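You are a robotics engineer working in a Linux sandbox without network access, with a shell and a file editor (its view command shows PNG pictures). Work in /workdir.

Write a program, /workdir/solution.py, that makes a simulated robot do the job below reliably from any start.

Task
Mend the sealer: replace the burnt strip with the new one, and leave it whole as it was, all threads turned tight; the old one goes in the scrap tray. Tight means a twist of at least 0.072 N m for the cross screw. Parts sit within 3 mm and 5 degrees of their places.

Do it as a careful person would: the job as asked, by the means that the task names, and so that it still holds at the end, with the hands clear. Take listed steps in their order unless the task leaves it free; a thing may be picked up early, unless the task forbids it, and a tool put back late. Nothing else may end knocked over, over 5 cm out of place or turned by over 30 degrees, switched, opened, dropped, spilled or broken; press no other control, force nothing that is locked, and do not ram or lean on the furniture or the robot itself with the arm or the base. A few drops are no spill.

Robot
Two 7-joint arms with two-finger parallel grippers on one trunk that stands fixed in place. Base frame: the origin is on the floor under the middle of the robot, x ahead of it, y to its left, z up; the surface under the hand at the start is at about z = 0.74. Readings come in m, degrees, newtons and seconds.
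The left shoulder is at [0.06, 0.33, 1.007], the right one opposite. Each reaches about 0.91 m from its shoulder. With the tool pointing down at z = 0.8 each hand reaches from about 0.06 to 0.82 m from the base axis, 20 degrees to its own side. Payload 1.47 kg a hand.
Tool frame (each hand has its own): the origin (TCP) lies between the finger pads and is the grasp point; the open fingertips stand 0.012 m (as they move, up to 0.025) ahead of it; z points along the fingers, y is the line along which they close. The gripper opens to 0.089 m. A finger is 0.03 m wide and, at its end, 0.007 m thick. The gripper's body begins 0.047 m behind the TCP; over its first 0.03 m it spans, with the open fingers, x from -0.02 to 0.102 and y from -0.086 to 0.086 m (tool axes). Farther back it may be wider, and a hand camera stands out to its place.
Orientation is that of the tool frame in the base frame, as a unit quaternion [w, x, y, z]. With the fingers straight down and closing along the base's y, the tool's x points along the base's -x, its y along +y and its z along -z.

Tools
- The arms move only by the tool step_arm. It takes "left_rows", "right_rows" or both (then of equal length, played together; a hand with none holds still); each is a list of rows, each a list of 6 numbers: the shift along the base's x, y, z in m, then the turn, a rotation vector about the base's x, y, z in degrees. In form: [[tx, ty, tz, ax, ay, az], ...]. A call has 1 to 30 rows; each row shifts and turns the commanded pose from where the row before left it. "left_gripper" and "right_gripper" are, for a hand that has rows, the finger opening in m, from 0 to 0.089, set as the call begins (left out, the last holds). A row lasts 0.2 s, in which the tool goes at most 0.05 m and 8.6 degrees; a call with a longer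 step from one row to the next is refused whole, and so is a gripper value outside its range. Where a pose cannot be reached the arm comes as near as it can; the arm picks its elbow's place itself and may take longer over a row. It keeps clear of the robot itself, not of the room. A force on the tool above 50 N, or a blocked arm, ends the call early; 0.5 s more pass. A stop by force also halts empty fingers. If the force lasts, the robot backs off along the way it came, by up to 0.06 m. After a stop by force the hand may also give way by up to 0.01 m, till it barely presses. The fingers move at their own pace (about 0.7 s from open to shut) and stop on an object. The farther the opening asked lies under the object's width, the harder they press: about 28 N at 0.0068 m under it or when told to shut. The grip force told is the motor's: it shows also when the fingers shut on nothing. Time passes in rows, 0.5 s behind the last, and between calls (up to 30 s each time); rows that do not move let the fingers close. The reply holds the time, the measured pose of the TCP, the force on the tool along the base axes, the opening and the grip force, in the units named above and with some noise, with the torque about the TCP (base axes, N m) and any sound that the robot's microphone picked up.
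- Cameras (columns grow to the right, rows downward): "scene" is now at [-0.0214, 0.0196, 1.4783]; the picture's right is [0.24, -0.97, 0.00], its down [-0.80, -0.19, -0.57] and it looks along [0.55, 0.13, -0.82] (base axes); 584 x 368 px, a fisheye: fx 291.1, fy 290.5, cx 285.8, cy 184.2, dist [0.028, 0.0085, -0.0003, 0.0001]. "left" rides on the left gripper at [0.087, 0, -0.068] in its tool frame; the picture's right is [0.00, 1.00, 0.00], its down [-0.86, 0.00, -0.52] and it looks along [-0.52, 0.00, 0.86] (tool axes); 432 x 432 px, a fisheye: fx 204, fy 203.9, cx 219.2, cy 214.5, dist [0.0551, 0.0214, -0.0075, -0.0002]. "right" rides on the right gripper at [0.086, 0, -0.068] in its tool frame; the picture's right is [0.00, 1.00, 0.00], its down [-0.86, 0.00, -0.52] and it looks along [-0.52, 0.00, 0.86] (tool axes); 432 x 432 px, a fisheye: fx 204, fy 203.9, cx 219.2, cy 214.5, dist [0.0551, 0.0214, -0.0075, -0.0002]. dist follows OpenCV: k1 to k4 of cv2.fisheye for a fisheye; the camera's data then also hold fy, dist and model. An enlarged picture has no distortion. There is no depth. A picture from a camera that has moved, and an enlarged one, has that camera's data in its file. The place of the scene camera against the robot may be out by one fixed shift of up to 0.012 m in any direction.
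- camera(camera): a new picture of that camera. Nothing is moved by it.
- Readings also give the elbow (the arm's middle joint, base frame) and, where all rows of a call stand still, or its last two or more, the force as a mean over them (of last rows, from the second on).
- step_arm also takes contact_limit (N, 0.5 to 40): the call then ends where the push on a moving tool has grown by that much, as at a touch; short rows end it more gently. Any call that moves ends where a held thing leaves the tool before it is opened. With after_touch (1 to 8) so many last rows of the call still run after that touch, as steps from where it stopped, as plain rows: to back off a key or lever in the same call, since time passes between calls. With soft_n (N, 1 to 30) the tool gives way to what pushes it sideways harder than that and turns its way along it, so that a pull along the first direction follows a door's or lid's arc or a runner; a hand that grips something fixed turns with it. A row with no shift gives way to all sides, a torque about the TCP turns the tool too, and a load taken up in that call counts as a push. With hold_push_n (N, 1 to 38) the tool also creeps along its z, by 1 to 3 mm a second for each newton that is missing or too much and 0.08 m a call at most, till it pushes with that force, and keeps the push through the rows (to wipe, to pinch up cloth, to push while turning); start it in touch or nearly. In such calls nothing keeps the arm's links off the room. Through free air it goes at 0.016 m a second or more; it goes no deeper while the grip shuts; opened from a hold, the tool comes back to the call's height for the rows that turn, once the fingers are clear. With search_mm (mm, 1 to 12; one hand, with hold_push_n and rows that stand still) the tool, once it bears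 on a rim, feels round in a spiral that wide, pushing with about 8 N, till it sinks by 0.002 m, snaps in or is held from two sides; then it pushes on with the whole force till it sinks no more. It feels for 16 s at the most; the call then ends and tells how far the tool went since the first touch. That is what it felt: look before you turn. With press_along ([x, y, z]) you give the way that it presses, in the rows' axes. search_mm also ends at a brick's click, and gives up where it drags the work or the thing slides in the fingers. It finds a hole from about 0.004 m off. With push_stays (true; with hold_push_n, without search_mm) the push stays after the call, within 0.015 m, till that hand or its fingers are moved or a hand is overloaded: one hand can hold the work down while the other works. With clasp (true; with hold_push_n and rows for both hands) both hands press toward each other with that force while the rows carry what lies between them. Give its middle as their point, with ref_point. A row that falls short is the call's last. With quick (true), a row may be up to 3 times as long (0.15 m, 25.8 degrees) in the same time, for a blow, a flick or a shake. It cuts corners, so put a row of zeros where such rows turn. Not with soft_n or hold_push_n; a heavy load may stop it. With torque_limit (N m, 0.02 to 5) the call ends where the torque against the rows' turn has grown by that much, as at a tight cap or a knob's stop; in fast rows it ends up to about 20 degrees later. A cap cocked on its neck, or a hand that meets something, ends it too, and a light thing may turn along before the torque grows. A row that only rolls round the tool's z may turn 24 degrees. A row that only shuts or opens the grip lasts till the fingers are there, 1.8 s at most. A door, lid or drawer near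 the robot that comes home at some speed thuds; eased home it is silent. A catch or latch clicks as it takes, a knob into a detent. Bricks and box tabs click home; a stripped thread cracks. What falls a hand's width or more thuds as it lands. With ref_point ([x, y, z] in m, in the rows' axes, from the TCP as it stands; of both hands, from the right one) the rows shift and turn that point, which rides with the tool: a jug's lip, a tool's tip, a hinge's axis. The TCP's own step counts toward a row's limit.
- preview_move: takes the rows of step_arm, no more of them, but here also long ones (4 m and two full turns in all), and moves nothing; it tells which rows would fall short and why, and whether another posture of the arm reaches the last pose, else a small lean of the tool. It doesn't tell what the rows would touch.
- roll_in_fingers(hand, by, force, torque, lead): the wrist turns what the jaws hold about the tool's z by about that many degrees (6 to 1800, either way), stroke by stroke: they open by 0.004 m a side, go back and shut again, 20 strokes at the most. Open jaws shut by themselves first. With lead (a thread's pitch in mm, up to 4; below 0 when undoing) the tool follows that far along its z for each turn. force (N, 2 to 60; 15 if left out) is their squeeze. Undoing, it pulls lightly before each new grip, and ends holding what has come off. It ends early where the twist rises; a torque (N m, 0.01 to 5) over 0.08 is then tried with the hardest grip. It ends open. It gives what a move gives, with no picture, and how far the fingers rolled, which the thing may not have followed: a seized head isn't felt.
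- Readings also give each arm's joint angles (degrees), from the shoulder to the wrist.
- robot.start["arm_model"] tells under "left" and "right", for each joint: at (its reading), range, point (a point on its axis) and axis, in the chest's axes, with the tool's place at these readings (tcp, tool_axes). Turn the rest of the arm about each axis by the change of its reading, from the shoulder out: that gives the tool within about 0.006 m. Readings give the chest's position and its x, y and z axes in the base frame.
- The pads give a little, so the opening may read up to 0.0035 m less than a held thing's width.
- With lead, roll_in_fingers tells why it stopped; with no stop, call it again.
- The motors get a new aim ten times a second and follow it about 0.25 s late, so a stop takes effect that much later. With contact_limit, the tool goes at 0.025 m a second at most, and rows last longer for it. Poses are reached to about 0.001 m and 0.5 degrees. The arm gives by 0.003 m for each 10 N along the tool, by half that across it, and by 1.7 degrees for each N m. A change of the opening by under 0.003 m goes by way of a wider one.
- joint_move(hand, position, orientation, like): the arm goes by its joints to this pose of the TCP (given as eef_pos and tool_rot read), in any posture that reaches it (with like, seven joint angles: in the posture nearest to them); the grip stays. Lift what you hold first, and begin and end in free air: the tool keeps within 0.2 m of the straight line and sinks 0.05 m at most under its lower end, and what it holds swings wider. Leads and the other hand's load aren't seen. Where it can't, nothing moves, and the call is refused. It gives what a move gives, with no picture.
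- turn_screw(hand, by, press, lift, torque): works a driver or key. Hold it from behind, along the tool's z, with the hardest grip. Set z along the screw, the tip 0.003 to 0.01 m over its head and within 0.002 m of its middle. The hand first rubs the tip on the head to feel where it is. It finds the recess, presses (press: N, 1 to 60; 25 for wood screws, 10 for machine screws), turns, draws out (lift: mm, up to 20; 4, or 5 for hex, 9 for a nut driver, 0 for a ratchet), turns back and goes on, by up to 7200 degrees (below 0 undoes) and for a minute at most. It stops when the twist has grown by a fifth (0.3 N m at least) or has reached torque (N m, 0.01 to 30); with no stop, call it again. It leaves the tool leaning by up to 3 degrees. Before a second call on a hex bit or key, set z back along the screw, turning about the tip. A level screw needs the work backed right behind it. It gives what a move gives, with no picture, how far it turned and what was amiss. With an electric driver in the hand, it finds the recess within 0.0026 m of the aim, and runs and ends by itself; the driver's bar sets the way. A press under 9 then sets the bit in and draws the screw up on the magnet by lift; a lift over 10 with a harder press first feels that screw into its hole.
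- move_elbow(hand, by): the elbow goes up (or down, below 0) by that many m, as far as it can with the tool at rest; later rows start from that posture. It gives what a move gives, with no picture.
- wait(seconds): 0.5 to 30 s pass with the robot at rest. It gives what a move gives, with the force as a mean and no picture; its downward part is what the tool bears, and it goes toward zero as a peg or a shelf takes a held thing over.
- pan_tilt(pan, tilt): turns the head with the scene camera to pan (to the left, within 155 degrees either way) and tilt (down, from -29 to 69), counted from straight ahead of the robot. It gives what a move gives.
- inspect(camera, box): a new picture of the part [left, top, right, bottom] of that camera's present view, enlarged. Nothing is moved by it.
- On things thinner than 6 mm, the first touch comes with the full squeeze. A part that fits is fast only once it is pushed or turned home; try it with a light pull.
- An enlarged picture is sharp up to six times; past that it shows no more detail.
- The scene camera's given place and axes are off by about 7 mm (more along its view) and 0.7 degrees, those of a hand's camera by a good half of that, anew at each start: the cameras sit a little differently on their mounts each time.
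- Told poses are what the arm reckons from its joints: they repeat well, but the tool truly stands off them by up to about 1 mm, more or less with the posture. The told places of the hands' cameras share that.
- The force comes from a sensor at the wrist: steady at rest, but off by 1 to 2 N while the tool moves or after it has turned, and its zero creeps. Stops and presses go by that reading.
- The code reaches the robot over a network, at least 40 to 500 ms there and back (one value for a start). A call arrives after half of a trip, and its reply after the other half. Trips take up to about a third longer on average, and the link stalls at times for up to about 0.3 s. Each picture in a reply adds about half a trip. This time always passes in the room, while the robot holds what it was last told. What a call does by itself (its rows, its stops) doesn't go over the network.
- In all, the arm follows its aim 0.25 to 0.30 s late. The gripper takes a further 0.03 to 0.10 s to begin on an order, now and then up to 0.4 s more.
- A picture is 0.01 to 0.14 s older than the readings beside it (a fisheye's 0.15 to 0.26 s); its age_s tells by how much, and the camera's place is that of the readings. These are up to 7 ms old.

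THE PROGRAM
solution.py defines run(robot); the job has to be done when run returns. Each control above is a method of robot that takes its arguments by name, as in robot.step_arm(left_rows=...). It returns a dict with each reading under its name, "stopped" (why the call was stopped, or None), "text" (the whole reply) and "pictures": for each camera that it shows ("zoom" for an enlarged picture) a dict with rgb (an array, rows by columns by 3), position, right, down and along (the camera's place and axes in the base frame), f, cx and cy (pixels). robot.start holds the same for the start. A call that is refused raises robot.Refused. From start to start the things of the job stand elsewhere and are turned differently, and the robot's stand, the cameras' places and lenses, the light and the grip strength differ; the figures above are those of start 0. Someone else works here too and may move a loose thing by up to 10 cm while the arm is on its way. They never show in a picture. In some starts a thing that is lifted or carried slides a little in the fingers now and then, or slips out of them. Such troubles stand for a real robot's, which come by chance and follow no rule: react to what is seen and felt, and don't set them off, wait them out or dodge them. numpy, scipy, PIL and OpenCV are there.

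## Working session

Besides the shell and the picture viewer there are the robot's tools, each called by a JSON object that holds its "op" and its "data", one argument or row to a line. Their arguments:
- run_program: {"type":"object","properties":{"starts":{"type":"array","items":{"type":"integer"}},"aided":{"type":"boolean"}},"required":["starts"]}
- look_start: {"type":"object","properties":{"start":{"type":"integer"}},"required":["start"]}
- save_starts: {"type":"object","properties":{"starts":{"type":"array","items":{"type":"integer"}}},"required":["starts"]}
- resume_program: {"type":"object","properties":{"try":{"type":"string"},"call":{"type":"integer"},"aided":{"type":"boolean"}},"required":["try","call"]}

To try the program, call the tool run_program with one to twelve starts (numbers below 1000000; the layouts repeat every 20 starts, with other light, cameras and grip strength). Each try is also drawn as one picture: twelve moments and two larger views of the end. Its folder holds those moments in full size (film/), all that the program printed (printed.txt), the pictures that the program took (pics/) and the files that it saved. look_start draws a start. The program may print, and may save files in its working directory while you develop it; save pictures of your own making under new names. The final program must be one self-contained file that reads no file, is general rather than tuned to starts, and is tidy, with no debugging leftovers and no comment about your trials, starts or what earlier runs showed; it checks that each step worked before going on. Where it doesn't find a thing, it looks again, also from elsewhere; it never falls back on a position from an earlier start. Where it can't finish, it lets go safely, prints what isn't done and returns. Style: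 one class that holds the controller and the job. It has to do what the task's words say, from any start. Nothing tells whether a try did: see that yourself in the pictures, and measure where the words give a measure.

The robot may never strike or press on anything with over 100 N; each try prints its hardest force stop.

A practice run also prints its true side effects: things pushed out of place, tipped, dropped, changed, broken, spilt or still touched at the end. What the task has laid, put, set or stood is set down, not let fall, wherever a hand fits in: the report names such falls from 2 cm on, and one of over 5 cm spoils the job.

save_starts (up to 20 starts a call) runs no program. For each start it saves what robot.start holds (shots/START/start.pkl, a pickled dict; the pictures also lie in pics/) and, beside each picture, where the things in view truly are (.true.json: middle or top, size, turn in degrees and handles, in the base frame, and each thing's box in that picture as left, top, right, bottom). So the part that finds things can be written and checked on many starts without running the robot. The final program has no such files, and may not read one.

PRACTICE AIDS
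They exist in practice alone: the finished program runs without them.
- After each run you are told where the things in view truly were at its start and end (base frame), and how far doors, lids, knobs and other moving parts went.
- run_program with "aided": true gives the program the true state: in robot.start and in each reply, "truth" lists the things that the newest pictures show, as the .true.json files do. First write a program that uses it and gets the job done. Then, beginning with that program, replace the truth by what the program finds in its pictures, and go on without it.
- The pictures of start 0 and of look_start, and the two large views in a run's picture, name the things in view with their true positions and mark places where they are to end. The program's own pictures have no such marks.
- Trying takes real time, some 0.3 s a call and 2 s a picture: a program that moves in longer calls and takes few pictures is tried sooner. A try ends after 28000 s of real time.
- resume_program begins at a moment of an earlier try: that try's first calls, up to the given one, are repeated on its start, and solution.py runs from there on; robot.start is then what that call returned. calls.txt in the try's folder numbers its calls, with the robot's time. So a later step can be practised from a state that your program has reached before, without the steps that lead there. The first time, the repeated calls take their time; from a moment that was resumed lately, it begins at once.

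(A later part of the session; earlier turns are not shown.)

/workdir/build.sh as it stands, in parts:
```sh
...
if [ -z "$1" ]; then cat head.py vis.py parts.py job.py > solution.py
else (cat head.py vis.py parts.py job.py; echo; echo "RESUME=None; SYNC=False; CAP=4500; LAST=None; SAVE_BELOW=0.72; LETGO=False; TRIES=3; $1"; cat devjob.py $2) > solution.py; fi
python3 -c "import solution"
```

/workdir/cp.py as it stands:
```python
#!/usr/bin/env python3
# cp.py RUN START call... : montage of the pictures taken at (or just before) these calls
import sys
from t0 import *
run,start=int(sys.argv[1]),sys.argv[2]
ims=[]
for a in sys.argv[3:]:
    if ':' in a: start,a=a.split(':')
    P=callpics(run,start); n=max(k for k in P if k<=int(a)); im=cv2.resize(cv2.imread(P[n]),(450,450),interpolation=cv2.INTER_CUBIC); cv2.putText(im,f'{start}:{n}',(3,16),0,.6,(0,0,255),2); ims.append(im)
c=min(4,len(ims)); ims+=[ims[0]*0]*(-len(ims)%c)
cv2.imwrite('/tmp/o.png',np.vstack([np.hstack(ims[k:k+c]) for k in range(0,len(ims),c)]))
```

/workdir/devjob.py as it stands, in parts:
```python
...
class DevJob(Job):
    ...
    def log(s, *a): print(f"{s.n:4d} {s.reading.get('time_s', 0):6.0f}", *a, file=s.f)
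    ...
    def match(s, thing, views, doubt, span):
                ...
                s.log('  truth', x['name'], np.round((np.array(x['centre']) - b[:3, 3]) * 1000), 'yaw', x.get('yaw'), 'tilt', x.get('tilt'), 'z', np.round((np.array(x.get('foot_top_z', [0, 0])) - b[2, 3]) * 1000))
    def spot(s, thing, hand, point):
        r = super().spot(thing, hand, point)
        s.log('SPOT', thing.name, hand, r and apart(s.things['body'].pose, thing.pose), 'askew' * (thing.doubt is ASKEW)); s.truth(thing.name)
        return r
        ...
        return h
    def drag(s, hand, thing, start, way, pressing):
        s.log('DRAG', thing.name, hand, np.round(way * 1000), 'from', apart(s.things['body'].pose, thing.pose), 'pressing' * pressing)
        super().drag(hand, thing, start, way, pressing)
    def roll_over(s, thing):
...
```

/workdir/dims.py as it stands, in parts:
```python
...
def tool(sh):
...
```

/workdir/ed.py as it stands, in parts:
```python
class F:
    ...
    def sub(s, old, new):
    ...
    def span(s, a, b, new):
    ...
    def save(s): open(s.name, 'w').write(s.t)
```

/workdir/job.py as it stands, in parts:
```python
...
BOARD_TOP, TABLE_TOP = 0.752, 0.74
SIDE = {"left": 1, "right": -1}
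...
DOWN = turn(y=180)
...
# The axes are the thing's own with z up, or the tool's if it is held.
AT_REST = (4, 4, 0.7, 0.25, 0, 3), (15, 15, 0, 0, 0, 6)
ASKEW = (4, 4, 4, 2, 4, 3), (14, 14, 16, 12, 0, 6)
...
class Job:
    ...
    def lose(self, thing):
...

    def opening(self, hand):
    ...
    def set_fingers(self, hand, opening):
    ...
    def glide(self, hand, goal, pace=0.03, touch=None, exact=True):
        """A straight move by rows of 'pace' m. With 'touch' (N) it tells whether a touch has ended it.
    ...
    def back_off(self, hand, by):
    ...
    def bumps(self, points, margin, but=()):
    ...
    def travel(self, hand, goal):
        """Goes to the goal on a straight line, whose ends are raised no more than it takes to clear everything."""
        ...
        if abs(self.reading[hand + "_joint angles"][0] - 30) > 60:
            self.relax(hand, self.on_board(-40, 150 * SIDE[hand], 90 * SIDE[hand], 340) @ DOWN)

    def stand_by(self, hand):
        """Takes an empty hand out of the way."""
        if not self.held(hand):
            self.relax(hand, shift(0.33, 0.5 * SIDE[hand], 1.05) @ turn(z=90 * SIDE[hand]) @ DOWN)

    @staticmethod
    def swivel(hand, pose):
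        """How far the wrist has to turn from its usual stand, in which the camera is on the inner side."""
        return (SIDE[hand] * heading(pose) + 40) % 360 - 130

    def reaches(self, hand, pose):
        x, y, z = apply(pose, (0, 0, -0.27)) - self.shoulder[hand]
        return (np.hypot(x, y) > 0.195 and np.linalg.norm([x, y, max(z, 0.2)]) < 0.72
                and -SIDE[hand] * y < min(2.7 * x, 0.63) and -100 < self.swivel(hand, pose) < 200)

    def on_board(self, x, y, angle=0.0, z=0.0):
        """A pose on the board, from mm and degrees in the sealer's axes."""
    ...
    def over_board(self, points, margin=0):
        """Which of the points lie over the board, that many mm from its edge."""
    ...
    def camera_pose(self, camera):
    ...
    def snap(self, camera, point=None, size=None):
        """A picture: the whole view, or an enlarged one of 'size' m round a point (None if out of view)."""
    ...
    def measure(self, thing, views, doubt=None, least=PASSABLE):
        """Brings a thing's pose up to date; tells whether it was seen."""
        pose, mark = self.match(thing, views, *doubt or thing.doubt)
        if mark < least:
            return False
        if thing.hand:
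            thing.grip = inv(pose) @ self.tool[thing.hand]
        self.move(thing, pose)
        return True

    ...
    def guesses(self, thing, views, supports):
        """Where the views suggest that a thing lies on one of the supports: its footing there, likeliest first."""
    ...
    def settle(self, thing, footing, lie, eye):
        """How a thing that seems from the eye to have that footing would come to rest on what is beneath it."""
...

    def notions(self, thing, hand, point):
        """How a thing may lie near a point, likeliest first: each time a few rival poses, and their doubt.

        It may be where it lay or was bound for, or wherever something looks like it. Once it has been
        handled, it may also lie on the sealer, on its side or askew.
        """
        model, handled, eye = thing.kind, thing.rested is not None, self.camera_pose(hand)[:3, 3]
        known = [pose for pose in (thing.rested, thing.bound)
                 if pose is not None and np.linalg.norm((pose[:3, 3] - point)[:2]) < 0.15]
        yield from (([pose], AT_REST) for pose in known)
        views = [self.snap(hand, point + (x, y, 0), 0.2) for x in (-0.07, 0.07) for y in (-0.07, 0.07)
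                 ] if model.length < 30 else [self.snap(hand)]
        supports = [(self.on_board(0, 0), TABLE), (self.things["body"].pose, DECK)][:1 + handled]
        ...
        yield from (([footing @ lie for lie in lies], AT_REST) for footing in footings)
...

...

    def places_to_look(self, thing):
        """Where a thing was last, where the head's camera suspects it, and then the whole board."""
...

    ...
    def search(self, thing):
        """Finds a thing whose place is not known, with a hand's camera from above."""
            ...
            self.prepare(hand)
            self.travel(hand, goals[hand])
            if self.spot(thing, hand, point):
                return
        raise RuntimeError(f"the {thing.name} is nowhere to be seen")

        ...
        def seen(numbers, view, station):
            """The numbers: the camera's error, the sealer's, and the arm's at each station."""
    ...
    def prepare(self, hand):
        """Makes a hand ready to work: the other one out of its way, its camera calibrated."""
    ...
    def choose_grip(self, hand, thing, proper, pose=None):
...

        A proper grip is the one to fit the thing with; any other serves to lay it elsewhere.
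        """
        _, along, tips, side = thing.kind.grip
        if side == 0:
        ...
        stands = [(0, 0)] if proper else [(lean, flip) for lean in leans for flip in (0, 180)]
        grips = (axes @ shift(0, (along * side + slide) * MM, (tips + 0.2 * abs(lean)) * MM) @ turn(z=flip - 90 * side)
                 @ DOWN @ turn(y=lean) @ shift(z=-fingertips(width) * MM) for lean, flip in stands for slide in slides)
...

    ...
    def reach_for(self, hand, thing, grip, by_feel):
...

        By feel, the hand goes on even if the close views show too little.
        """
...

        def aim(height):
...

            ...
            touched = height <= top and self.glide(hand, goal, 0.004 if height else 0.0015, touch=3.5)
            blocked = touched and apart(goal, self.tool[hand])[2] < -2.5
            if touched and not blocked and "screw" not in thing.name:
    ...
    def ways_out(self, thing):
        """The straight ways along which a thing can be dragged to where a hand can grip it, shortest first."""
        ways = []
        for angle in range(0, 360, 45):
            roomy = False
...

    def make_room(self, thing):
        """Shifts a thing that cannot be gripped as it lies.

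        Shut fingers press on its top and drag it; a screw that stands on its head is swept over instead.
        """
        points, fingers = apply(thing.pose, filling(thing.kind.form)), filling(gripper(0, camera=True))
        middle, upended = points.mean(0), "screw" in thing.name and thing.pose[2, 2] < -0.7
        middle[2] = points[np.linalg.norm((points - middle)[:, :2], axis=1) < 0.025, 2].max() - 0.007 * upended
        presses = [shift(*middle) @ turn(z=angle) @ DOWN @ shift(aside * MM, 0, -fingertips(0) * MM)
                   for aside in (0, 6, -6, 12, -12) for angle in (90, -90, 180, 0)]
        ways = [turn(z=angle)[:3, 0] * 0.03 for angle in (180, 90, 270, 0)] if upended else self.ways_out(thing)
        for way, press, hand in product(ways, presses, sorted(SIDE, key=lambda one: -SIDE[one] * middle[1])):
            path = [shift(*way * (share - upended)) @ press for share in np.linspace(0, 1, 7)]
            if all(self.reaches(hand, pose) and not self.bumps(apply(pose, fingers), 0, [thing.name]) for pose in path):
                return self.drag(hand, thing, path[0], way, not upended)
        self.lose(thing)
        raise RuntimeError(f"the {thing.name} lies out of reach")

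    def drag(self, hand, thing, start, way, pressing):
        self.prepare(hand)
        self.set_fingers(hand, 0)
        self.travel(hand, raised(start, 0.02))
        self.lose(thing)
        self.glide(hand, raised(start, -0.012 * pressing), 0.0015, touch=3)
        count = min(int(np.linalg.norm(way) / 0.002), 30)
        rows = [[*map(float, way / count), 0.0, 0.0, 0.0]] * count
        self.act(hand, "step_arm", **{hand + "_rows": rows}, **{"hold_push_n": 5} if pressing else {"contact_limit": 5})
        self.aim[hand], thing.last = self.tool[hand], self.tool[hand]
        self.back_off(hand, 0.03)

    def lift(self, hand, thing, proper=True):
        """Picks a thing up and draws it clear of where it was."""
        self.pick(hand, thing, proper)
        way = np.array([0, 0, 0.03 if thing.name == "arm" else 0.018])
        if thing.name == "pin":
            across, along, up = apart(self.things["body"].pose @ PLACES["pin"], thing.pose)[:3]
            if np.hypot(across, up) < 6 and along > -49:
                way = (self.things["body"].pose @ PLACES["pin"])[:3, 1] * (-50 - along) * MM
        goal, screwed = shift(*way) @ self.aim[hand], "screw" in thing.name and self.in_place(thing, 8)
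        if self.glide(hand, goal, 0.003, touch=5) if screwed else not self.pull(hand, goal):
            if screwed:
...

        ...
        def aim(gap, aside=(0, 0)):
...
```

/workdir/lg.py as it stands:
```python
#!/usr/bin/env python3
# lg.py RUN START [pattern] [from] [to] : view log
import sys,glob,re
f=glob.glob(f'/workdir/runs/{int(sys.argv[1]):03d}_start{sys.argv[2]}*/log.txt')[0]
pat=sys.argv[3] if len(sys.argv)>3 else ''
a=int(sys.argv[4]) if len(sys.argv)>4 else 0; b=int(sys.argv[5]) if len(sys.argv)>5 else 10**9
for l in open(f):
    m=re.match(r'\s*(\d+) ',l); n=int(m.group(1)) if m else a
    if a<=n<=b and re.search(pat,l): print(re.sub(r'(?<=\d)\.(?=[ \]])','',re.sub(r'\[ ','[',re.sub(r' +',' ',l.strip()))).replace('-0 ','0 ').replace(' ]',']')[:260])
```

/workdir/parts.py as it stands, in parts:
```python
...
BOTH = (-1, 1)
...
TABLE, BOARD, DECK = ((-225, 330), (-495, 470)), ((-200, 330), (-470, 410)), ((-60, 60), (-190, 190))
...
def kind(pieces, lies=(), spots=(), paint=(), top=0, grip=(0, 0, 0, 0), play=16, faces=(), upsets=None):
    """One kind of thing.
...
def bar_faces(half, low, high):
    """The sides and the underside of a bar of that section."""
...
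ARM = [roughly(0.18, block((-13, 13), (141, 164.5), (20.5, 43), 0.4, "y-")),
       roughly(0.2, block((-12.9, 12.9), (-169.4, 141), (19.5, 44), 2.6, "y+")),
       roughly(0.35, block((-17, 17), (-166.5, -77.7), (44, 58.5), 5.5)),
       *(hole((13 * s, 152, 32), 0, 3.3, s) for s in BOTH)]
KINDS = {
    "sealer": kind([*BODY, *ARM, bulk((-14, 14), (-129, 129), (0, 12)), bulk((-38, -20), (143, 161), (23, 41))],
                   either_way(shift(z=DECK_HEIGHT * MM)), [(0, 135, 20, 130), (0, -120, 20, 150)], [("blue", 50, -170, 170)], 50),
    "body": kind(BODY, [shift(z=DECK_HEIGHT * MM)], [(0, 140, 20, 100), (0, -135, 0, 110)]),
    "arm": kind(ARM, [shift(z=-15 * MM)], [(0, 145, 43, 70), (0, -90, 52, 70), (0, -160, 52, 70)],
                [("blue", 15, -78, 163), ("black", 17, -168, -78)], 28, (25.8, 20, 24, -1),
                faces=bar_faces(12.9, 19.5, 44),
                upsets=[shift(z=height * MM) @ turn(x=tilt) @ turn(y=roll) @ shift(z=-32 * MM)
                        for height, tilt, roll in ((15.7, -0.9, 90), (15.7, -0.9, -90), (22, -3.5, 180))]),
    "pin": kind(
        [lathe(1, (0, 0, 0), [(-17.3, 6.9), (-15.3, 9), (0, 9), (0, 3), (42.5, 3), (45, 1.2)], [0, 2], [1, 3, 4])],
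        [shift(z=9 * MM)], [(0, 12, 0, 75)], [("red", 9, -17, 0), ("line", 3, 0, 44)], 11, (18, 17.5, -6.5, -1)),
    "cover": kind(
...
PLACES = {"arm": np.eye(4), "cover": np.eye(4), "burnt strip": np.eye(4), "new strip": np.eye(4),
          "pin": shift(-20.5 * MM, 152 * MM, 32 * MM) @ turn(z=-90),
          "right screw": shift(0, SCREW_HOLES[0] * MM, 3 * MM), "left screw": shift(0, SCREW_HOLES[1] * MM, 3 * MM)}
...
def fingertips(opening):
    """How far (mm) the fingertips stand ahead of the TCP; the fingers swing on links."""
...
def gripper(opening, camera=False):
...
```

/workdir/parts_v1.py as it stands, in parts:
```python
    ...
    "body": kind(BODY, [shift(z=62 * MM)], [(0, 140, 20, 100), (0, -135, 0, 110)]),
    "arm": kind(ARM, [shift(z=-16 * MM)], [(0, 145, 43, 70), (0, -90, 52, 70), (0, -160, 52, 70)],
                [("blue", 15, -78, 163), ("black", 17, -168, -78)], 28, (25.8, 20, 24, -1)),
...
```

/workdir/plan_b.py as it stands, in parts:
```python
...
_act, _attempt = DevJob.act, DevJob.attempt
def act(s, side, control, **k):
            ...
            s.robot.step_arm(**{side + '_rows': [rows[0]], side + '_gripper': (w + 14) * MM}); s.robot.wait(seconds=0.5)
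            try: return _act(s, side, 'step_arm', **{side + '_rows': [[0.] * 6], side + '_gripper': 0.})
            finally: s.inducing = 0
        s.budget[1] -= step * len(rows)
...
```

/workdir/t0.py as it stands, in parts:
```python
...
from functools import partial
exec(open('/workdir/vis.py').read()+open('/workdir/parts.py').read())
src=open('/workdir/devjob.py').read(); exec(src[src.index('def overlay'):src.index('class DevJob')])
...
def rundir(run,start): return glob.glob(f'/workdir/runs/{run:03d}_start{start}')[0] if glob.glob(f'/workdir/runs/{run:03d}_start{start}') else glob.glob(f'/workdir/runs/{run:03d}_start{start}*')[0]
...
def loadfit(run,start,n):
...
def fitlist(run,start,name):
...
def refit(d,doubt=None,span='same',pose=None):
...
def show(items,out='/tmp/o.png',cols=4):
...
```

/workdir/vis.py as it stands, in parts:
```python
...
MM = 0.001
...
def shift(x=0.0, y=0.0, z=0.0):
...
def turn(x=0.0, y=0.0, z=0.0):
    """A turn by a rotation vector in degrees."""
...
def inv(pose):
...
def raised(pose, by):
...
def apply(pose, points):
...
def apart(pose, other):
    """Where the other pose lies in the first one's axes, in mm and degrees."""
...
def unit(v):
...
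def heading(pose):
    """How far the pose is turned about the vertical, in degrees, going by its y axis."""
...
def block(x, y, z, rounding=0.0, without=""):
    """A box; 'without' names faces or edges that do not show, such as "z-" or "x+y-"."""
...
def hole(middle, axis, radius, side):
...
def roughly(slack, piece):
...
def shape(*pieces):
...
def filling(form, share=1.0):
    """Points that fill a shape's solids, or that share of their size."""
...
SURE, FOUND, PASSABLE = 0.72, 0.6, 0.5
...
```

```bash
cd /workdir && ./cp.py 35 151 366 368 369 370 140:236 237 148:640 641 && ./lg.py 035 148 'SPOT|truth' 626 920 | cut -c1-140 | tail -4;  ./lg.py 035 151 'fit' 362 372 | cut -c1-140; ./lg.py 035 140 'fit' 230 240 | cut -c1-140
```

```text
849 907 SPOT arm left False
849 907 truth sealer arm [-101 -17 -46] yaw -97.0 tilt 80 z [-67 -26]
894 936 SPOT arm left [-61.64 -19.96 -46.3 -5.92 -89.84 -4.51]
894 936 truth sealer arm [-101 -17 -46] yaw -97.0 tilt 80 z [-67 -26]
362 670 fit116 arm 0.86 moved [-0.66 12.54 -0.77 0 -0.01 -0.11] at [-104.35 4.51 -8.06 -0.18 179.91 -5.5]
366 681 fit117 arm 0.45 moved [-0.13 -2.61 0 0 0 -0.36] at [-81.7 -4.6 -77 0 0 9.24]
366 681 fit118 arm 0.42 moved [0 0.14 -2.88 1.16 0.02 0] at [-116.42 -7.68 -46.3 -7.33 89.75 5.92]
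366 681 fit119 arm 0.35 moved [-0.02 -1.08 2.97 -1 0.02 0] at [-53.19 1.78 -46.3 6.05 -89.88 7.46]
366 681 fit120 arm 0.50 moved [2.57 0.79 -0.05 0 0.09 1.47] at [-84.99 0.28 -8.06 -12.73 179.22 -5.48]
370 681 fit121 arm 0.22 moved [-5.94 3.18 0 0 0 -2.6] at [-88.07 -2.41 -77 0 0 6.63]
371 681 fit122 arm 0.13 moved [1.58 4.59 0 0 0 0.08] at [-106.08 78.41 -77 0 0 -179.92]
371 681 fit123 arm 0.45 moved [-0.25 16.07 2.01 -1.07 -0.02 0] at [-74.51 66.93 -46.3 127.18 2.18 -127.2]
371 681 fit124 arm 0.37 moved [0.27 17.2 -1.24 0.98 -0.02 0] at [-137.74 65.8 -46.3 -126.35 -0.09 -126.33]
371 681 fit125 arm 0.57 moved [-1.85 16.67 -1.02 0 -0.03 -0.43] at [-106.35 64.35 -8.06 -176.5 -0.66 0.02]
232 382 fit61 arm 0.50 moved [-13.57 0.94 0 0 0 -0.01] at [-118.57 0.94 -77 0 0 -0.01]
236 382 fit62 arm 0.52 moved [-7.33 -0.65 0 0 0 0.07] at [-125.91 0.29 -77 0 0 0.05]
238 382 fit63 arm 0.51 moved [-8.85 -0.58 0 0 0 5.01] at [-125.87 0.66 -77 0 0 0.21]
238 382 fit64 arm 0.60 moved [0.12 -7.36 -11.08 -5.11 -0.08 0] at [-160.55 -3.23 -46.3 -0.95 90 -0.46]
238 382 fit65 arm 0.44 moved [0.04 2.52 7.18 1.36 -0.02 0] at [-92.05 0.93 -46.3 -3.41 -89.94 -1.99]
238 382 fit66 arm 0.51 moved [5.73 3.62 -0.22 0 -0.13 -2.07] at [-122.25 6.54 -8.06 -4.27 -179.78 5.49]
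```

View /tmp/o.png

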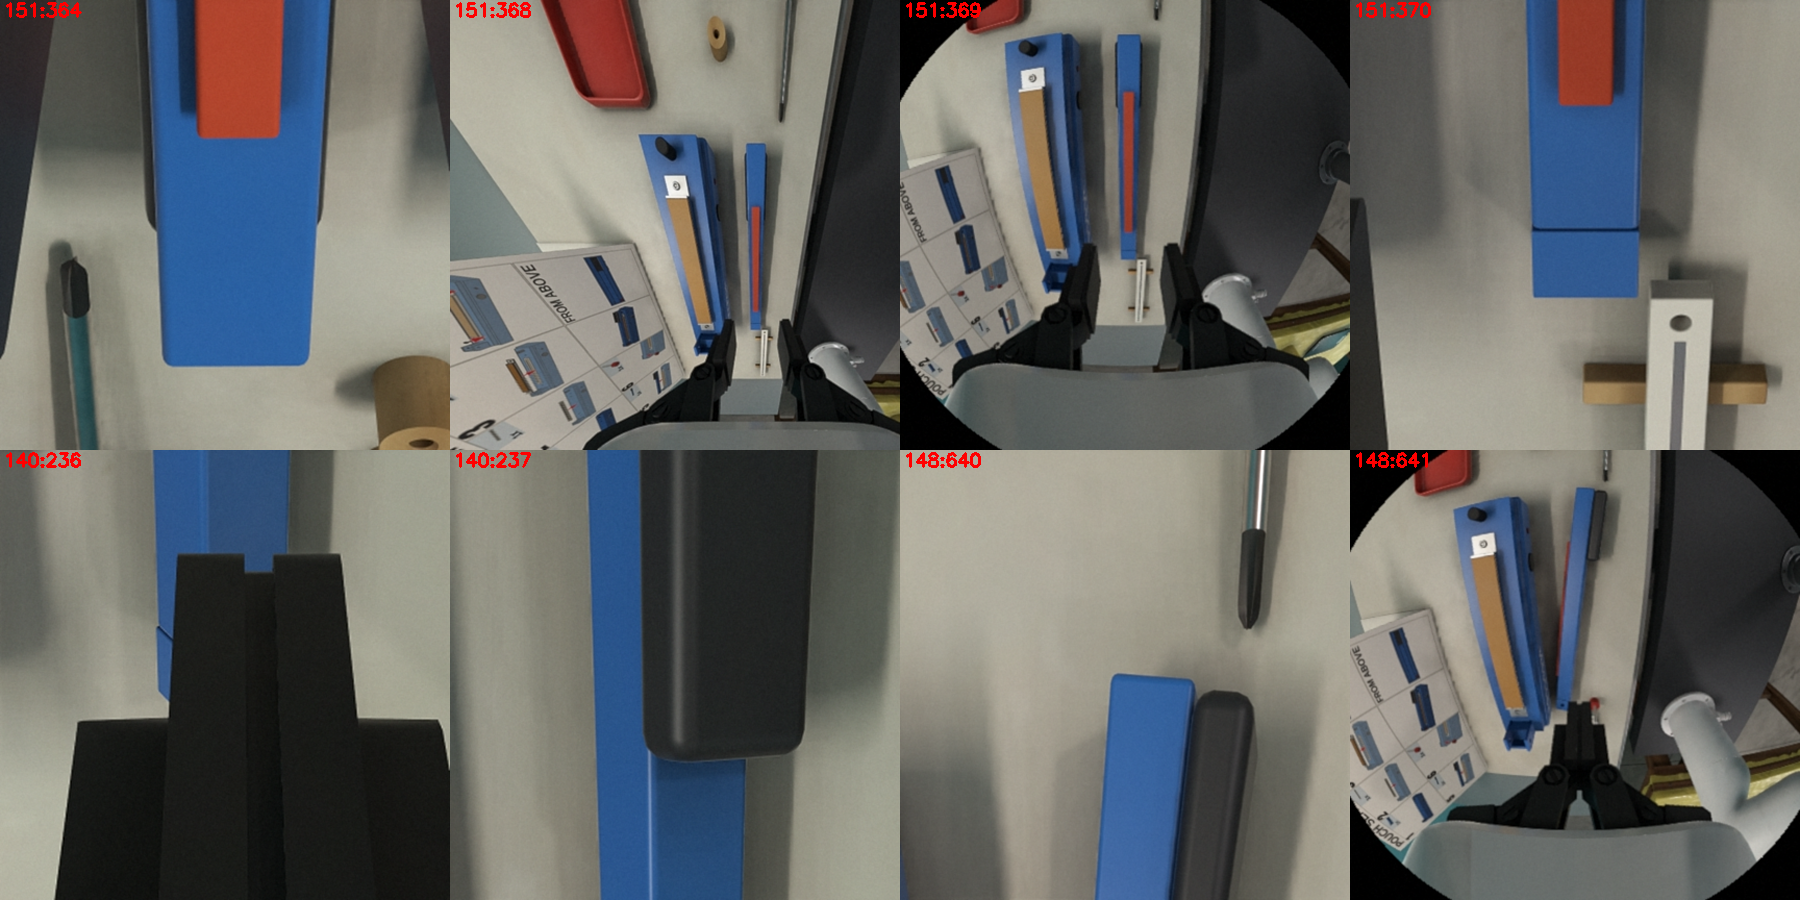

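```bash
cd /workdir && nproc && cat ed.py && cp job.py job_v5.py && cp parts.py parts_v5.py && python3 - <<'EOF'
from ed import F
p=F('parts.py')
p.sub('''       *(hole((13 * s, 152, 32), 0, 3.3, s) for s in BOTH)]''','''       roughly(0.3, block((-6, 6), (-100, 100), (15, 19.5), 0.5, "z+")),
       *(hole((13 * s, 152, 32), 0, 3.3, s) for s in BOTH)]''')
p.sub('''                        for height, tilt, roll in ((15.7, -0.9, 90), (15.7, -0.9, -90), (22, -3.5, 180))]),''',
'''                        for height, tilt, roll in ((17.3, 0, 36), (17.3, 0, -36), (14.3, 0, 81), (14.3, 0, -81), (22, -3.5, 180))]),''')
p.sub('''[("red", 9, -17, 0), ("line", 3, 0, 44)], 11, (18, 17.5, -6.5, -1)),''','''[("red", 9, -17, 0), ("line", 3, 0, 44)], 11, (18, 17.5, -6.5, -1),
        upsets=[shift(0, -8.6 * MM, 17.3 * MM) @ turn(x=90)]),''')
p.save()
EOF
cat > /tmp/t1.py <<'EOF'
exec(open('/workdir/t0.py').read())
d=loadfit(35,151,116); pose,m=refit(d,pose=d['result'],span=None); print(m)
items=[(d,pose)]
# rolled arms
A=KINDS['arm']
for start,n,x,y,yaw in ((140,62,-119,0,0),(148,None,-101,-14,-7)):
    if n is None:
        import re
        L=[l for l in open(rundir(35,148)+'/log.txt') if re.search(r'fit\d+ arm',l) and 626<int(l.split()[0])<660]
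        n=[int(re.search(r'fit(\d+)',l).group(1)) for l in L]; n=[k for k in n if len(loadfit(35,148,k)['views'])>2][0]
    d=loadfit(35,start,n); B=d['things']['body']
    res=[]
    for lie in A.lies+A.upsets:
        P=B@shift(x*MM,y*MM,-62*MM)@turn(z=yaw)@lie
        o=np.r_[((2,1,0),(0,2,1),(0,1,2))[np.abs(P[2,:3]).argmax()]]; o=np.r_[o,o+3]
        t=time.time(); q,m=refit(d,np.take((4,4,.7,.25,0,3),o),np.take((15,15,0,0,0,10),o),P); res.append((m,q)); print(start,n,round(m,2),apart(P,q),round(time.time()-t,1))
    items.append((d,max(res,key=lambda r:r[0])[1]))
show(items)
EOF
python3 /tmp/t1.py
```

```text
2
class F:
    def __init__(s, name): s.name = name; s.t = open(name).read()
    def sub(s, old, new):
        assert s.t.count(old) == 1, (s.t.count(old), old)
        s.t = s.t.replace(old, new); return s
    def span(s, a, b, new):
        i = s.t.index(a); k = s.t.index(b, i); s.t = s.t[:i] + new + s.t[k:]; return s
    def save(s): open(s.name, 'w').write(s.t)
0.9421461402823845
140 62 0.52 [-6.91  0.29 -0.8   0.32  0.    0.05] 2.0
140 62 0.31 [-11.6    1.46  -0.58   0.16  -0.     0.7 ] 2.1
140 62 0.33 [ 2.98  1.01 -1.1   0.17 -0.   -0.29] 2.0
140 62 0.41 [ 0.1   1.84 -7.03  0.59 -0.    0.  ] 2.2
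140 62 0.32 [-0.33  0.18 -1.34  0.09  0.   -0.17] 2.2
140 62 0.38 [ 6.82  4.73 -0.07  0.03  0.    0.77] 2.1
148 438 0.51 [ 8.34  0.05 -0.16 -0.04 -0.    1.74] 1.0
148 438 0.45 [ 1.9  -0.28 -0.13 -0.04 -0.    0.27] 1.2
148 438 0.41 [ 1.3   0.19 -0.2  -0.03  0.    0.39] 1.2
148 438 0.37 [ 0.24 -1.2   9.31 -1.39 -0.   -0.06] 1.3
148 438 0.54 [-1.14 -1.83 -4.79  0.34  0.   -0.13] 1.4
148 438 0.42 [-9.17  3.69  0.2   0.01 -0.   -1.99] 1.2
```

View /tmp/o.png

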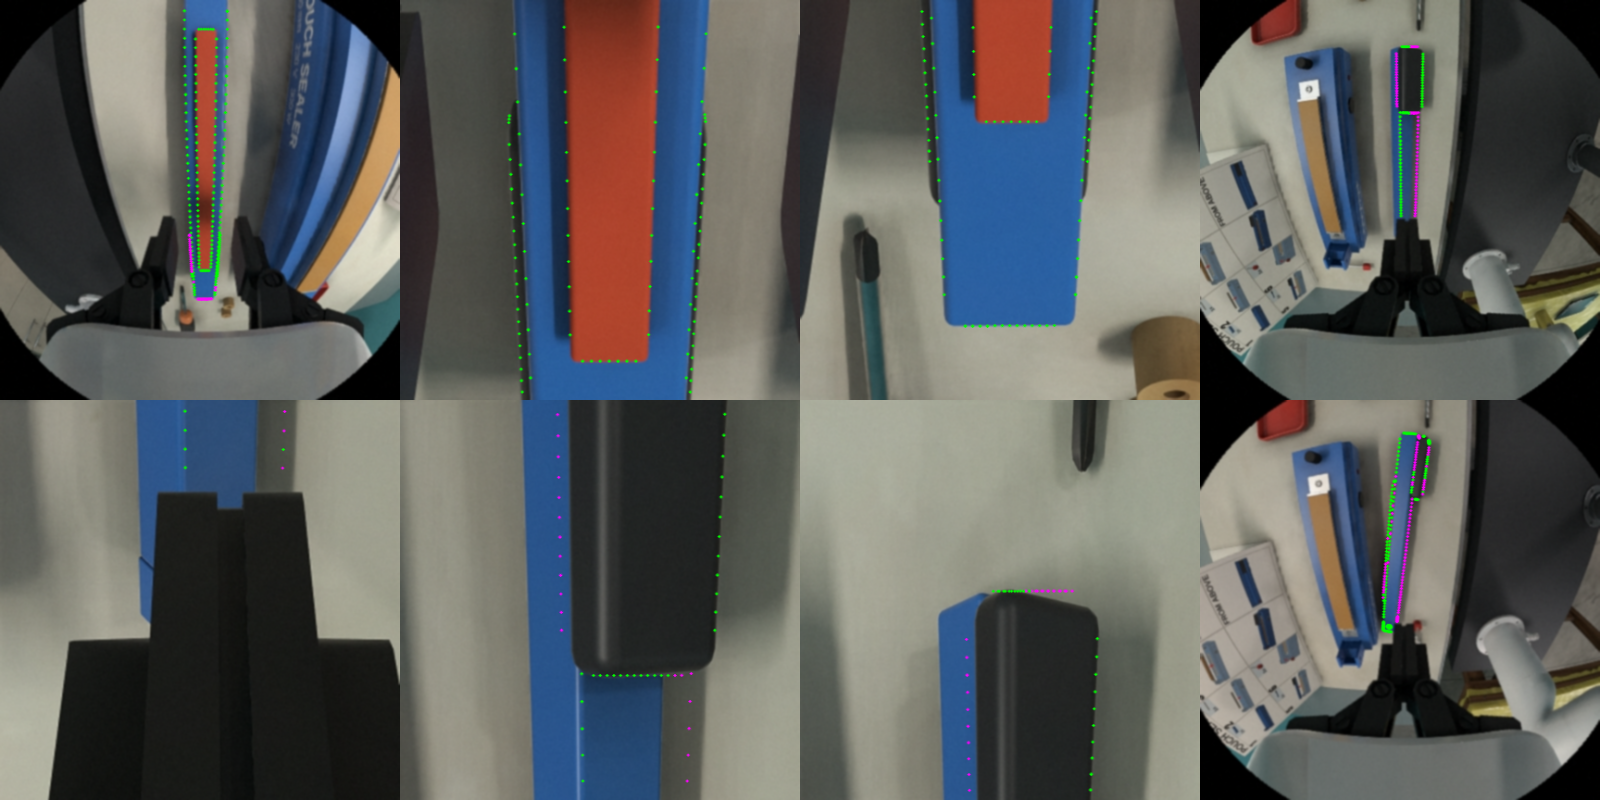

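```bash
cd /workdir && cat > /tmp/t1.py <<'EOF'
exec(open('/workdir/t0.py').read())
A=KINDS['arm']; items=[]
for start,n,x,y,yaw,rolls in ((140,62,-117,0,0,(-20,-28,-36,-44)),(148,438,-95,-14,-7,(-72,-81,-90))):
    d=loadfit(35,start,n); B=d['things']['body']; res=[]
    for roll in rolls:
        P=B@shift(x*MM,y*MM,(-62+16.5)*MM)@turn(z=yaw)@turn(y=roll)@shift(z=-32*MM)
        q,m=refit(d,(4,4,4,2,5,2),(10,6,10,0,0,0) ,P); res.append((m,q)); c=inv(B)@q@shift(z=32*MM); print(start,roll,round(m,2),apart(np.eye(4),c))
    items.append((d,max(res,key=lambda r:r[0])[1]))
show(items)
EOF
python3 /tmp/t1.py
```

```text
140 -20 0.55 [-115.74   -0.28  -51.71   -1.26  -33.32   -0.  ]
140 -28 0.55 [-115.74   -0.33  -52.07   -1.32  -33.18    0.01]
140 -36 0.56 [-115.73   -0.3   -51.83   -1.34  -33.35    0.02]
140 -44 0.5 [-115.81   -0.99  -54.87   -0.45  -45.72   -0.13]
148 -72 0.73 [-96.45 -16.85 -50.83  -4.77 -84.99  -5.86]
148 -81 0.73 [-96.59 -16.86 -51.04  -4.67 -83.94  -5.92]
148 -90 0.74 [-96.05 -16.79 -50.67  -4.94 -87.36  -5.78]
```

View /tmp/o.png

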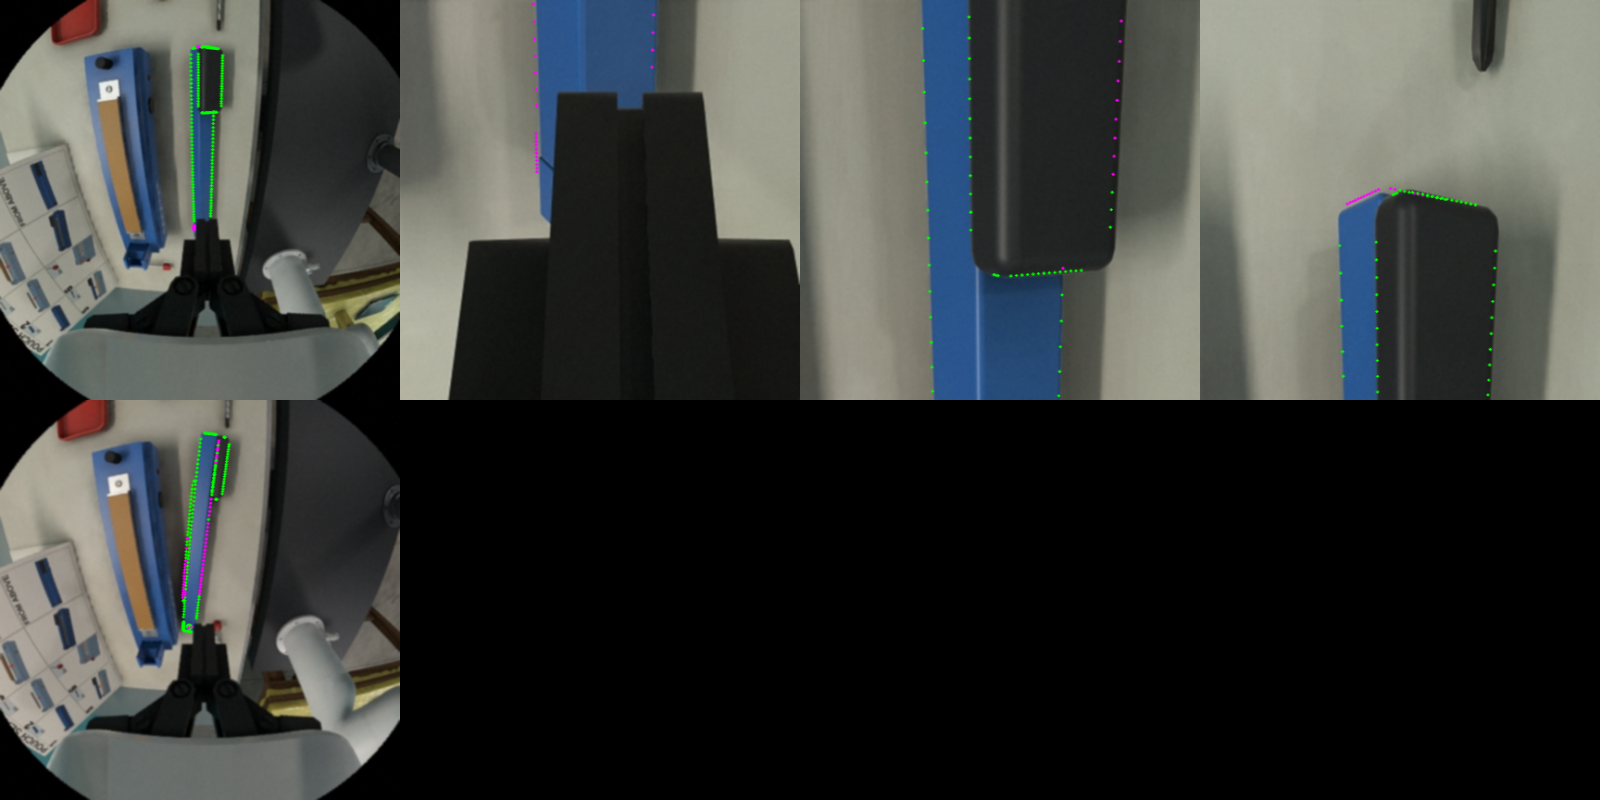

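```bash
cd /workdir && cat > /tmp/t2.py <<'EOF'
exec(open('/workdir/t0.py').read())
def model(lo=21,hi=43,r=2.6,w=12.9,pw=17,plo=43,phi=59,pr=5.5,klo=21,khi=43,y0=-169.4,p0=-166.5,p1=-77.7):
    return shape(roughly(0.18, block((-13, 13), (141, 164.5), (klo, khi), 0.4, "y-")),
       roughly(0.2, block((-w, w), (y0, 141), (lo, hi), r, "y+")),
       roughly(0.35, block((-pw, pw), (p0, p1), (plo, phi), pr)),
       roughly(0.3, block((-6, 6), (-100, 100), (16, lo), 0.5, "z+")),
       *(hole((13 * s, 152, 32), 0, 3.3, s) for s in BOTH))
cases=[]
for start,n,x,y,yaw,roll,h in ((140,62,-115.7,-.3,0,-36,16.5),(148,438,-96.5,-16.8,-7.5,-81,14.3)):
    d=loadfit(35,start,n); B=d['things']['body']
    cases.append((d,B@shift(x*MM,y*MM,(-62+h)*MM)@turn(z=yaw)@turn(y=roll)@shift(z=-32*MM),(2,2,2,.3,1,1)))
d=loadfit(35,151,116); cases.append((d,d['result'],(1,1,1,1,1,1)))
for start in (150,145):
    L=[n for n,h,m in fitlist(35,start,'arm') if m>.75]
    for n in L[:4]+L[-4:]:
        d=loadfit(35,start,n); cases.append((d,d['result'],(1,1,1,.3,.3,1)))
def score(**k):
    KINDS['arm'].form=model(**k); return np.array([refit(d,db,None,P)[1] for d,P,db in cases])
print('old',score(lo=19.5,hi=44,plo=44,phi=58.5,klo=20.5))
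best={}; s0=score(); print('new',s0,s0.mean())
import inspect
dflt={k:v.default for k,v in inspect.signature(model).parameters.items()}
def val(s): return s[:3].mean()+s[3:].mean()
for k,st in (('r',.6),('pr',.8),('phi',.6),('plo',1),('hi',.5),('lo',.5),('pw',.3),('w',.15),('y0',.6),('p0',.6),('p1',.5)):
    for sg in (1,-1):
        moved=False
        while True:
            t={**best,k:best.get(k,dflt[k])+sg*st}; s=score(**t)
            if val(s)>val(s0)+.002: best,s0,moved=t,s,True
            else: break
        if moved: break
    print(k,best,round(val(s0),3),flush=True)
print(s0)
EOF
timeout 570 python3 /tmp/t2.py
```

```text
old [0.44 0.71 0.66 0.93 0.88 0.95 0.98 0.97 0.95 0.95 0.95 0.9  0.8  0.94 0.98 0.97 0.9  0.93 0.94]
new [0.52 0.75 0.88 0.93 0.88 0.94 0.94 0.94 0.92 0.89 0.86 0.94 0.81 0.92 0.97 0.92 0.88 0.82 0.83] 0.8701795889572194
r {'r': 1.4} 1.635
pr {'r': 1.4} 1.635
phi {'r': 1.4, 'phi': 58.4} 1.637
plo {'r': 1.4, 'phi': 58.4} 1.637
hi {'r': 1.4, 'phi': 58.4} 1.637
lo {'r': 1.4, 'phi': 58.4, 'lo': 21.5} 1.642
pw {'r': 1.4, 'phi': 58.4, 'lo': 21.5} 1.642
w {'r': 1.4, 'phi': 58.4, 'lo': 21.5} 1.642
y0 {'r': 1.4, 'phi': 58.4, 'lo': 21.5, 'y0': -168.20000000000002} 1.678
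p0 {'r': 1.4, 'phi': 58.4, 'lo': 21.5, 'y0': -168.20000000000002} 1.678
p1 {'r': 1.4, 'phi': 58.4, 'lo': 21.5, 'y0': -168.20000000000002, 'p1': -78.7} 1.696
[0.66 0.75 0.88 0.93 0.87 0.95 0.97 0.99 0.93 0.96 0.92 0.89 0.81 0.95 0.99 0.97 0.9  0.94 0.91]
```

```bash
cd /workdir && python3 - <<'EOF'
from ed import F
p=F('parts.py')
p.span('ARM = [','KINDS = {','''ARM = [roughly(0.18, block((-13, 13), (141, 164.5), (21, 43), 0.4, "y-")),
       roughly(0.2, block((-12.9, 12.9), (-168.2, 141), (21.3, 43), 1.5, "y+")),
       roughly(0.35, block((-17, 17), (-166.5, -78.5), (43, 58.5), 5.5)),
       roughly(0.3, block((-6, 6), (-100, 100), (16, 21.3), 0.5, "z+")),
       *(hole((13 * s, 152, 32), 0, 3.3, s) for s in BOTH)]
''')
p.sub('"arm": kind(ARM, [shift(z=-15 * MM)]','"arm": kind(ARM, [shift(z=-16 * MM)]')
p.sub('faces=bar_faces(12.9, 19.5, 44)','faces=bar_faces(12.9, 16, 43)')
p.sub('''                upsets=[shift(z=height * MM) @ turn(x=tilt) @ turn(y=roll) @ shift(z=-32 * MM)
                        for height, tilt, roll in ((17.3, 0, 36), (17.3, 0, -36), (14.3, 0, 81), (14.3, 0, -81), (22, -3.5, 180))]),''',
'''                upsets=[shift(z=height * MM) @ turn(x=tilt) @ turn(y=roll) @ shift(z=-32 * MM) for height, tilt, roll in
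                        ((16.5, 0, 36), (16.5, 0, -36), (14.7, 0, 80), (14.7, 0, -80), (22, -3.5, 180))]),''')
p.save()

j=F('job.py')
j.sub('AT_REST = (4, 4, 0.7, 0.25, 0, 3), (15, 15, 0, 0, 0, 6)','AT_REST = (4, 4, 0.7, 0.25, 0, 3), (15, 15, 0, 0, 0, 9)')
j.sub('''        pose, mark = self.match(thing, views, *doubt or thing.doubt)
        if mark < least:
            return False
''','''        pose, mark = self.match(thing, views, *doubt or thing.doubt)
        if mark < least:
            if thing.name == "body" and not doubt and self.measure(thing, views, AT_REST, SURE):
                self.anchor = thing.pose
                return True
            return False
''')
j.sub('''"""Brings a thing's pose up to date; tells whether it was seen."""''','''"""Brings a thing's pose up to date; tells whether it was seen. Even the sealer may have been shifted."""''')
j.span('    def notions(','    def spot(','''    def haunts(self, thing):
        """Where a thing lay before and where it was bound for; the pin may also stick half in the hinge."""
        poses = [pose for pose in (thing.rested, thing.bound) if pose is not None]
        if thing.name == "pin":
            poses.append(self.things["body"].pose @ PLACES["pin"] @ shift(y=-25 * MM))
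        return poses

    def expected(self, thing, pose):
        return any(np.linalg.norm(apart(known, pose)[:3]) < 13 and known[:3, 2] @ pose[:3, 2] > 0.85
                   for known in self.haunts(thing))

    def notions(self, thing, hand, point):
        """How a thing may lie near a point, likeliest first: each time a few rival poses, and their doubt.

        It may be at one of its haunts, or wherever something looks like it. Once it has been handled,
        it may also lie on the sealer, beside the board, on its side or askew.
        """
        model, handled, eye = thing.kind, thing.rested is not None, self.camera_pose(hand)[:3, 3]
        known = [pose for pose in self.haunts(thing) if np.linalg.norm((pose[:3, 3] - point)[:2]) < 0.15]
        yield from (([pose], AT_REST) for pose in known)
        views = [self.snap(hand, point + (x, y, 0), 0.2) for x in (-0.07, 0.07) for y in (-0.07, 0.07)
                 ] if model.length < 30 else [self.snap(hand)]
        supports = [(self.on_board(0, 0), BOARD), (self.things["body"].pose, DECK)][:1 + handled]
        footings, lies = self.guesses(thing, views, supports), model.lies + model.upsets * handled
        yield from (([footing @ lie for lie in lies], AT_REST) for footing in footings)
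        if handled:
            beside = [footing for footing in self.guesses(thing, views, [(shift(z=TABLE_TOP - BOARD_TOP) @ supports[0][0], TABLE)])[:2]
                      if not self.over_board([footing[:3, 3]], 10)[0]]
            yield from (([footing @ lie for lie in lies], AT_REST) for footing in beside)
            yield from (([pose], ASKEW) for pose in known)
            for footing in footings[:2] + beside[:1]:
                yield [self.settle(thing, footing, lie, eye) for lie in lies], ASKEW

''')
j.span('    @staticmethod\n    def expected(','    def places_to_look(','')
j.sub('''            self.travel(hand, goals[hand])
            if self.spot(''','''            self.travel(hand, goals[hand])
            if self.opening(hand) < 45:
                self.set_fingers(hand, 70)
            if self.spot(''')
j.sub('''        grips = (axes @ shift(0, (along * side + slide) * MM, (tips + 0.2 * abs(lean)) * MM) @ turn(z=flip - 90 * side)''',
'''        tips += 15 * abs((pose @ axes)[2, 0]) * (len(slides) > 1)
        grips = (axes @ shift(0, (along * side + slide) * MM, (tips + 0.2 * abs(lean)) * MM) @ turn(z=flip - 90 * side)''')
j.sub('''        A proper grip is the one to fit the thing with; any other serves to lay it elsewhere.
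''','''        A proper grip is the one to fit the thing with; any other serves to lay it elsewhere.
        A bar that lies rolled is gripped higher up, so that the lower finger clears the board.
''')
j.sub('''        By feel, the hand goes on even if the close views show too little.''','''        By feel, the hand goes on even if the close views show too little, and grips wherever it touches down.''')
j.sub('''blocked = touched and apart(goal, self.tool[hand])[2] < -2.5''','''blocked = touched and apart(goal, self.tool[hand])[2] < -2.5 and not (by_feel and height == 0)''')
j.sub('''        """The straight ways along which a thing can be dragged to where a hand can grip it, shortest first."""
        ways = []
        for angle in range(0, 360, 45):''','''        """The ways, along or across a thing, by which it can be shifted to where a hand can grip it; shortest first."""
        ways = []
        for angle in heading(thing.pose) + np.arange(0, 360, 90):''')
j.span('    def make_room(','    def lift(','''    def make_room(self, thing):
        """Shifts a thing that cannot be gripped as it lies.

        Shut fingers push it from behind, or press on a round one and roll it. One that stands on end is pushed over.
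        """
        points, fingers = apply(thing.pose, filling(thing.kind.form)), filling(gripper(0, camera=True))
        axis, middle = thing.pose[:3, 2 if "screw" in thing.name else 1], points.mean(0)
        upended, height = abs(axis[2]) > 0.7, np.ptp(points[:, 2])
        top = np.r_[middle[:2], points[np.linalg.norm((points - middle)[:, :2], axis=1) < 0.025, 2].max()]
        ways = [turn(z=angle)[:3, 0] * 0.7 * height for angle in (180, 90, 270, 0)] if upended else self.ways_out(thing)
        for way in ways:
            ahead = unit(way)
            behind = middle + ahead * (((points - middle) @ ahead).min() - 0.013)
            behind[2] = points[:, 2].min() + (0.65 * height if upended else 0.003)
            strokes = [(behind, way + 0.007 * ahead, False)]
            if len(thing.kind.faces) < 4 and not upended and abs(axis @ ahead) < 0.5:
                strokes.append((top, 1.7 * way, True))
            hands = sorted(SIDE, key=lambda one: -SIDE[one] * middle[1])
            for (point, stroke, pressing), aside, hand, flip in product(strokes, (0, 6, -6, 12, -12), hands, (0, 180)):
                facing = turn(z=np.degrees(np.arctan2(-ahead[0], ahead[1])) + flip) @ DOWN
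                start = shift(*point) @ facing @ shift(aside * MM, 0, -fingertips(0) * MM)
                if all(self.reaches(hand, pose) and not self.bumps(apply(pose, fingers), 0, [thing.name])
                       for pose in (shift(*stroke * share) @ start for share in np.linspace(0, 1, 7))):
                    return self.shove(hand, thing, start, stroke, pressing)
        self.lose(thing)
        raise RuntimeError(f"the {thing.name} lies out of reach")

    def shove(self, hand, thing, start, stroke, pressing):
        self.prepare(hand)
        self.travel(hand, raised(start, 0.045))
        self.set_fingers(hand, 0)
        self.lose(thing)
        self.glide(hand, raised(start, -0.012 * pressing), 0.002, touch=3)
        count = min(int(np.linalg.norm(stroke) / 0.002), 30)
        rows = [[*map(float, stroke / count), 0.0, 0.0, 0.0]] * count
        self.act(hand, "step_arm", **{hand + "_rows": rows}, **{"hold_push_n": 5} if pressing else {"contact_limit": 7})
        self.aim[hand], thing.last = self.tool[hand], shift(*stroke) @ thing.last
        self.back_off(hand, 0.03)

''')
j.save()
d=F('devjob.py')
d.sub('def drag(s, hand','def shove(s, hand').sub('super().drag(','super().shove(').save()
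b=F('plan_b.py')
b.sub('''            try: return _act(s, side, 'step_arm', **{side + '_rows': [[0.] * 6], side + '_gripper': 0.})
            finally: s.inducing = 0''','''            s.robot.step_arm(**{side + '_rows': [[0, 0, 0.004, 0, 0, 0]]}); s.robot.step_arm(**{side + '_rows': [[0, 0, -0.004, 0, 0, 0]]})
            try: _act(s, side, 'step_arm', **{side + '_rows': [[0.] * 6], side + '_gripper': 0.})
            finally: s.inducing = 0
            s.log('REGRIPPED'); s.aim[side] = s.tool[side]; raise RuntimeError('hook regripped')''')
b.save()
EOF
grep -n "drag\|ways_out\|make_room" mock.py | head; sed -n 1,200p mock.py | tail -45
```

```text
45:    def drag(s, hand, thing, start, way, pressing):
47:        if s.verbose: print('   drag', hand, thing.name, way * 1000, apart(s.things['body'].pose, start @ DOWN), pressing)
48:        super().drag(hand, thing, start, way, pressing)
        who = sys._getframe(1).f_code.co_name
        if who == 'sight_driver' and touch: super().glide(hand, raised(goal, .045)); return True
        if who == 'feel_in' and pace < .002 and s.stuck: s.stuck -= 1; super().glide(hand, raised(goal, .008)); return True
        super().glide(hand, goal, pace, touch, exact); return who == 'place' and pace == .001
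    stuck = 0
    def reach_for(s, hand, thing, grip, by_feel):
        s.width = s.top_face(thing, thing.pose)[1]
        if s.verbose: print('   reach', hand, thing.name, apart(s.things['body'].pose, thing.pose), s.width)
        super().reach_for(hand, thing, grip, by_feel)
    def hand_over(s, thing, grip, width):
        s.width = width; super().hand_over(thing, grip, width)
        if s.verbose: print('   over', thing.name, thing.hand, thing.grip[:3, 2], thing.grip[:3, 3] * 1000, width)
    def drag(s, hand, thing, start, way, pressing):
        s.width = 0; s.true[thing.name] = shift(*way) @ thing.pose if pressing else shift(*thing.pose[:2, 3], BOARD_TOP) @ KINDS[thing.name].lies[0]
        if s.verbose: print('   drag', hand, thing.name, way * 1000, apart(s.things['body'].pose, start @ DOWN), pressing)
        super().drag(hand, thing, start, way, pressing)
    def snap(s, *a): s.settled = True; return None
    def match(s, thing, views, doubt, span): return thing.pose, .95
    def spot(s, thing, hand, point): thing.pose = s.true[thing.name]; return True
    def release(s, hand, thing, pose):
        super().release(hand, thing, pose)
        if s.verbose: print('   released', hand, thing.name, apart(s.things['body'].pose, pose))
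    def steps(s): return [x for x in super().steps() if 'find' not in x[0]]
if __name__ == '__main__':
    for B in ((402, -20), (402, 130), (452, 80), (502, -20)):
        m = Mock(0, B); t = time.time(); m.run(); print(B, m.rows * .2, 's of rows', round(time.time() - t), 's')
    def case(upto, name, pose, then, B=(402, 30)):
        m = Mock(0, B)
        for title, step in m.steps()[:upto]: step()
        m.verbose = True; t = m.things[name]; t.rested = t.pose; t.pose = m.on_board(*pose[:3]) @ pose[3](t.kind); print(name, pose[:3]); t0 = time.time()
        try: then(m)
        except Exception: traceback.print_exc(limit=-3)
        print('   ', round(time.time() - t0, 1), 's')
    up = lambda k: k.lies[0]
    case(2, 'arm', (-74, 0, 0, up), lambda m: m.install('left', 'arm'))
    case(2, 'arm', (-105, 0, 5, lambda k: k.upsets[0]), lambda m: m.install('left', 'arm'))
    case(2, 'arm', (-105, 0, 5, lambda k: k.upsets[2]), lambda m: m.install('left', 'arm'))
    case(2, 'driver', (60, 0, 0, up), lambda m: m.fetch_driver())
    case(9, 'new strip', (-66, 0, 0, up), lambda m: m.install('left', 'new strip'))
    case(9, 'cover', (57, 0, 0, lambda k: k.upsets[2]), lambda m: m.install('right', 'cover'))
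    case(5, 'left screw', (-70, -200, 100, up), lambda m: m.take_out('left screw'))
    case(5, 'left screw', (-52, 100, 200, up), lambda m: m.install('right', 'left screw'))
    case(5, 'left screw', (-70, -200, 0, lambda k: k.upsets[0]), lambda m: m.take_out('left screw'))
    def stuck(m): m.stuck = 40; print(m.attempt('x', lambda: m.install('right', 'cover')))
    case(10, 'cover', (92, 0, 0, up), stuck)
```

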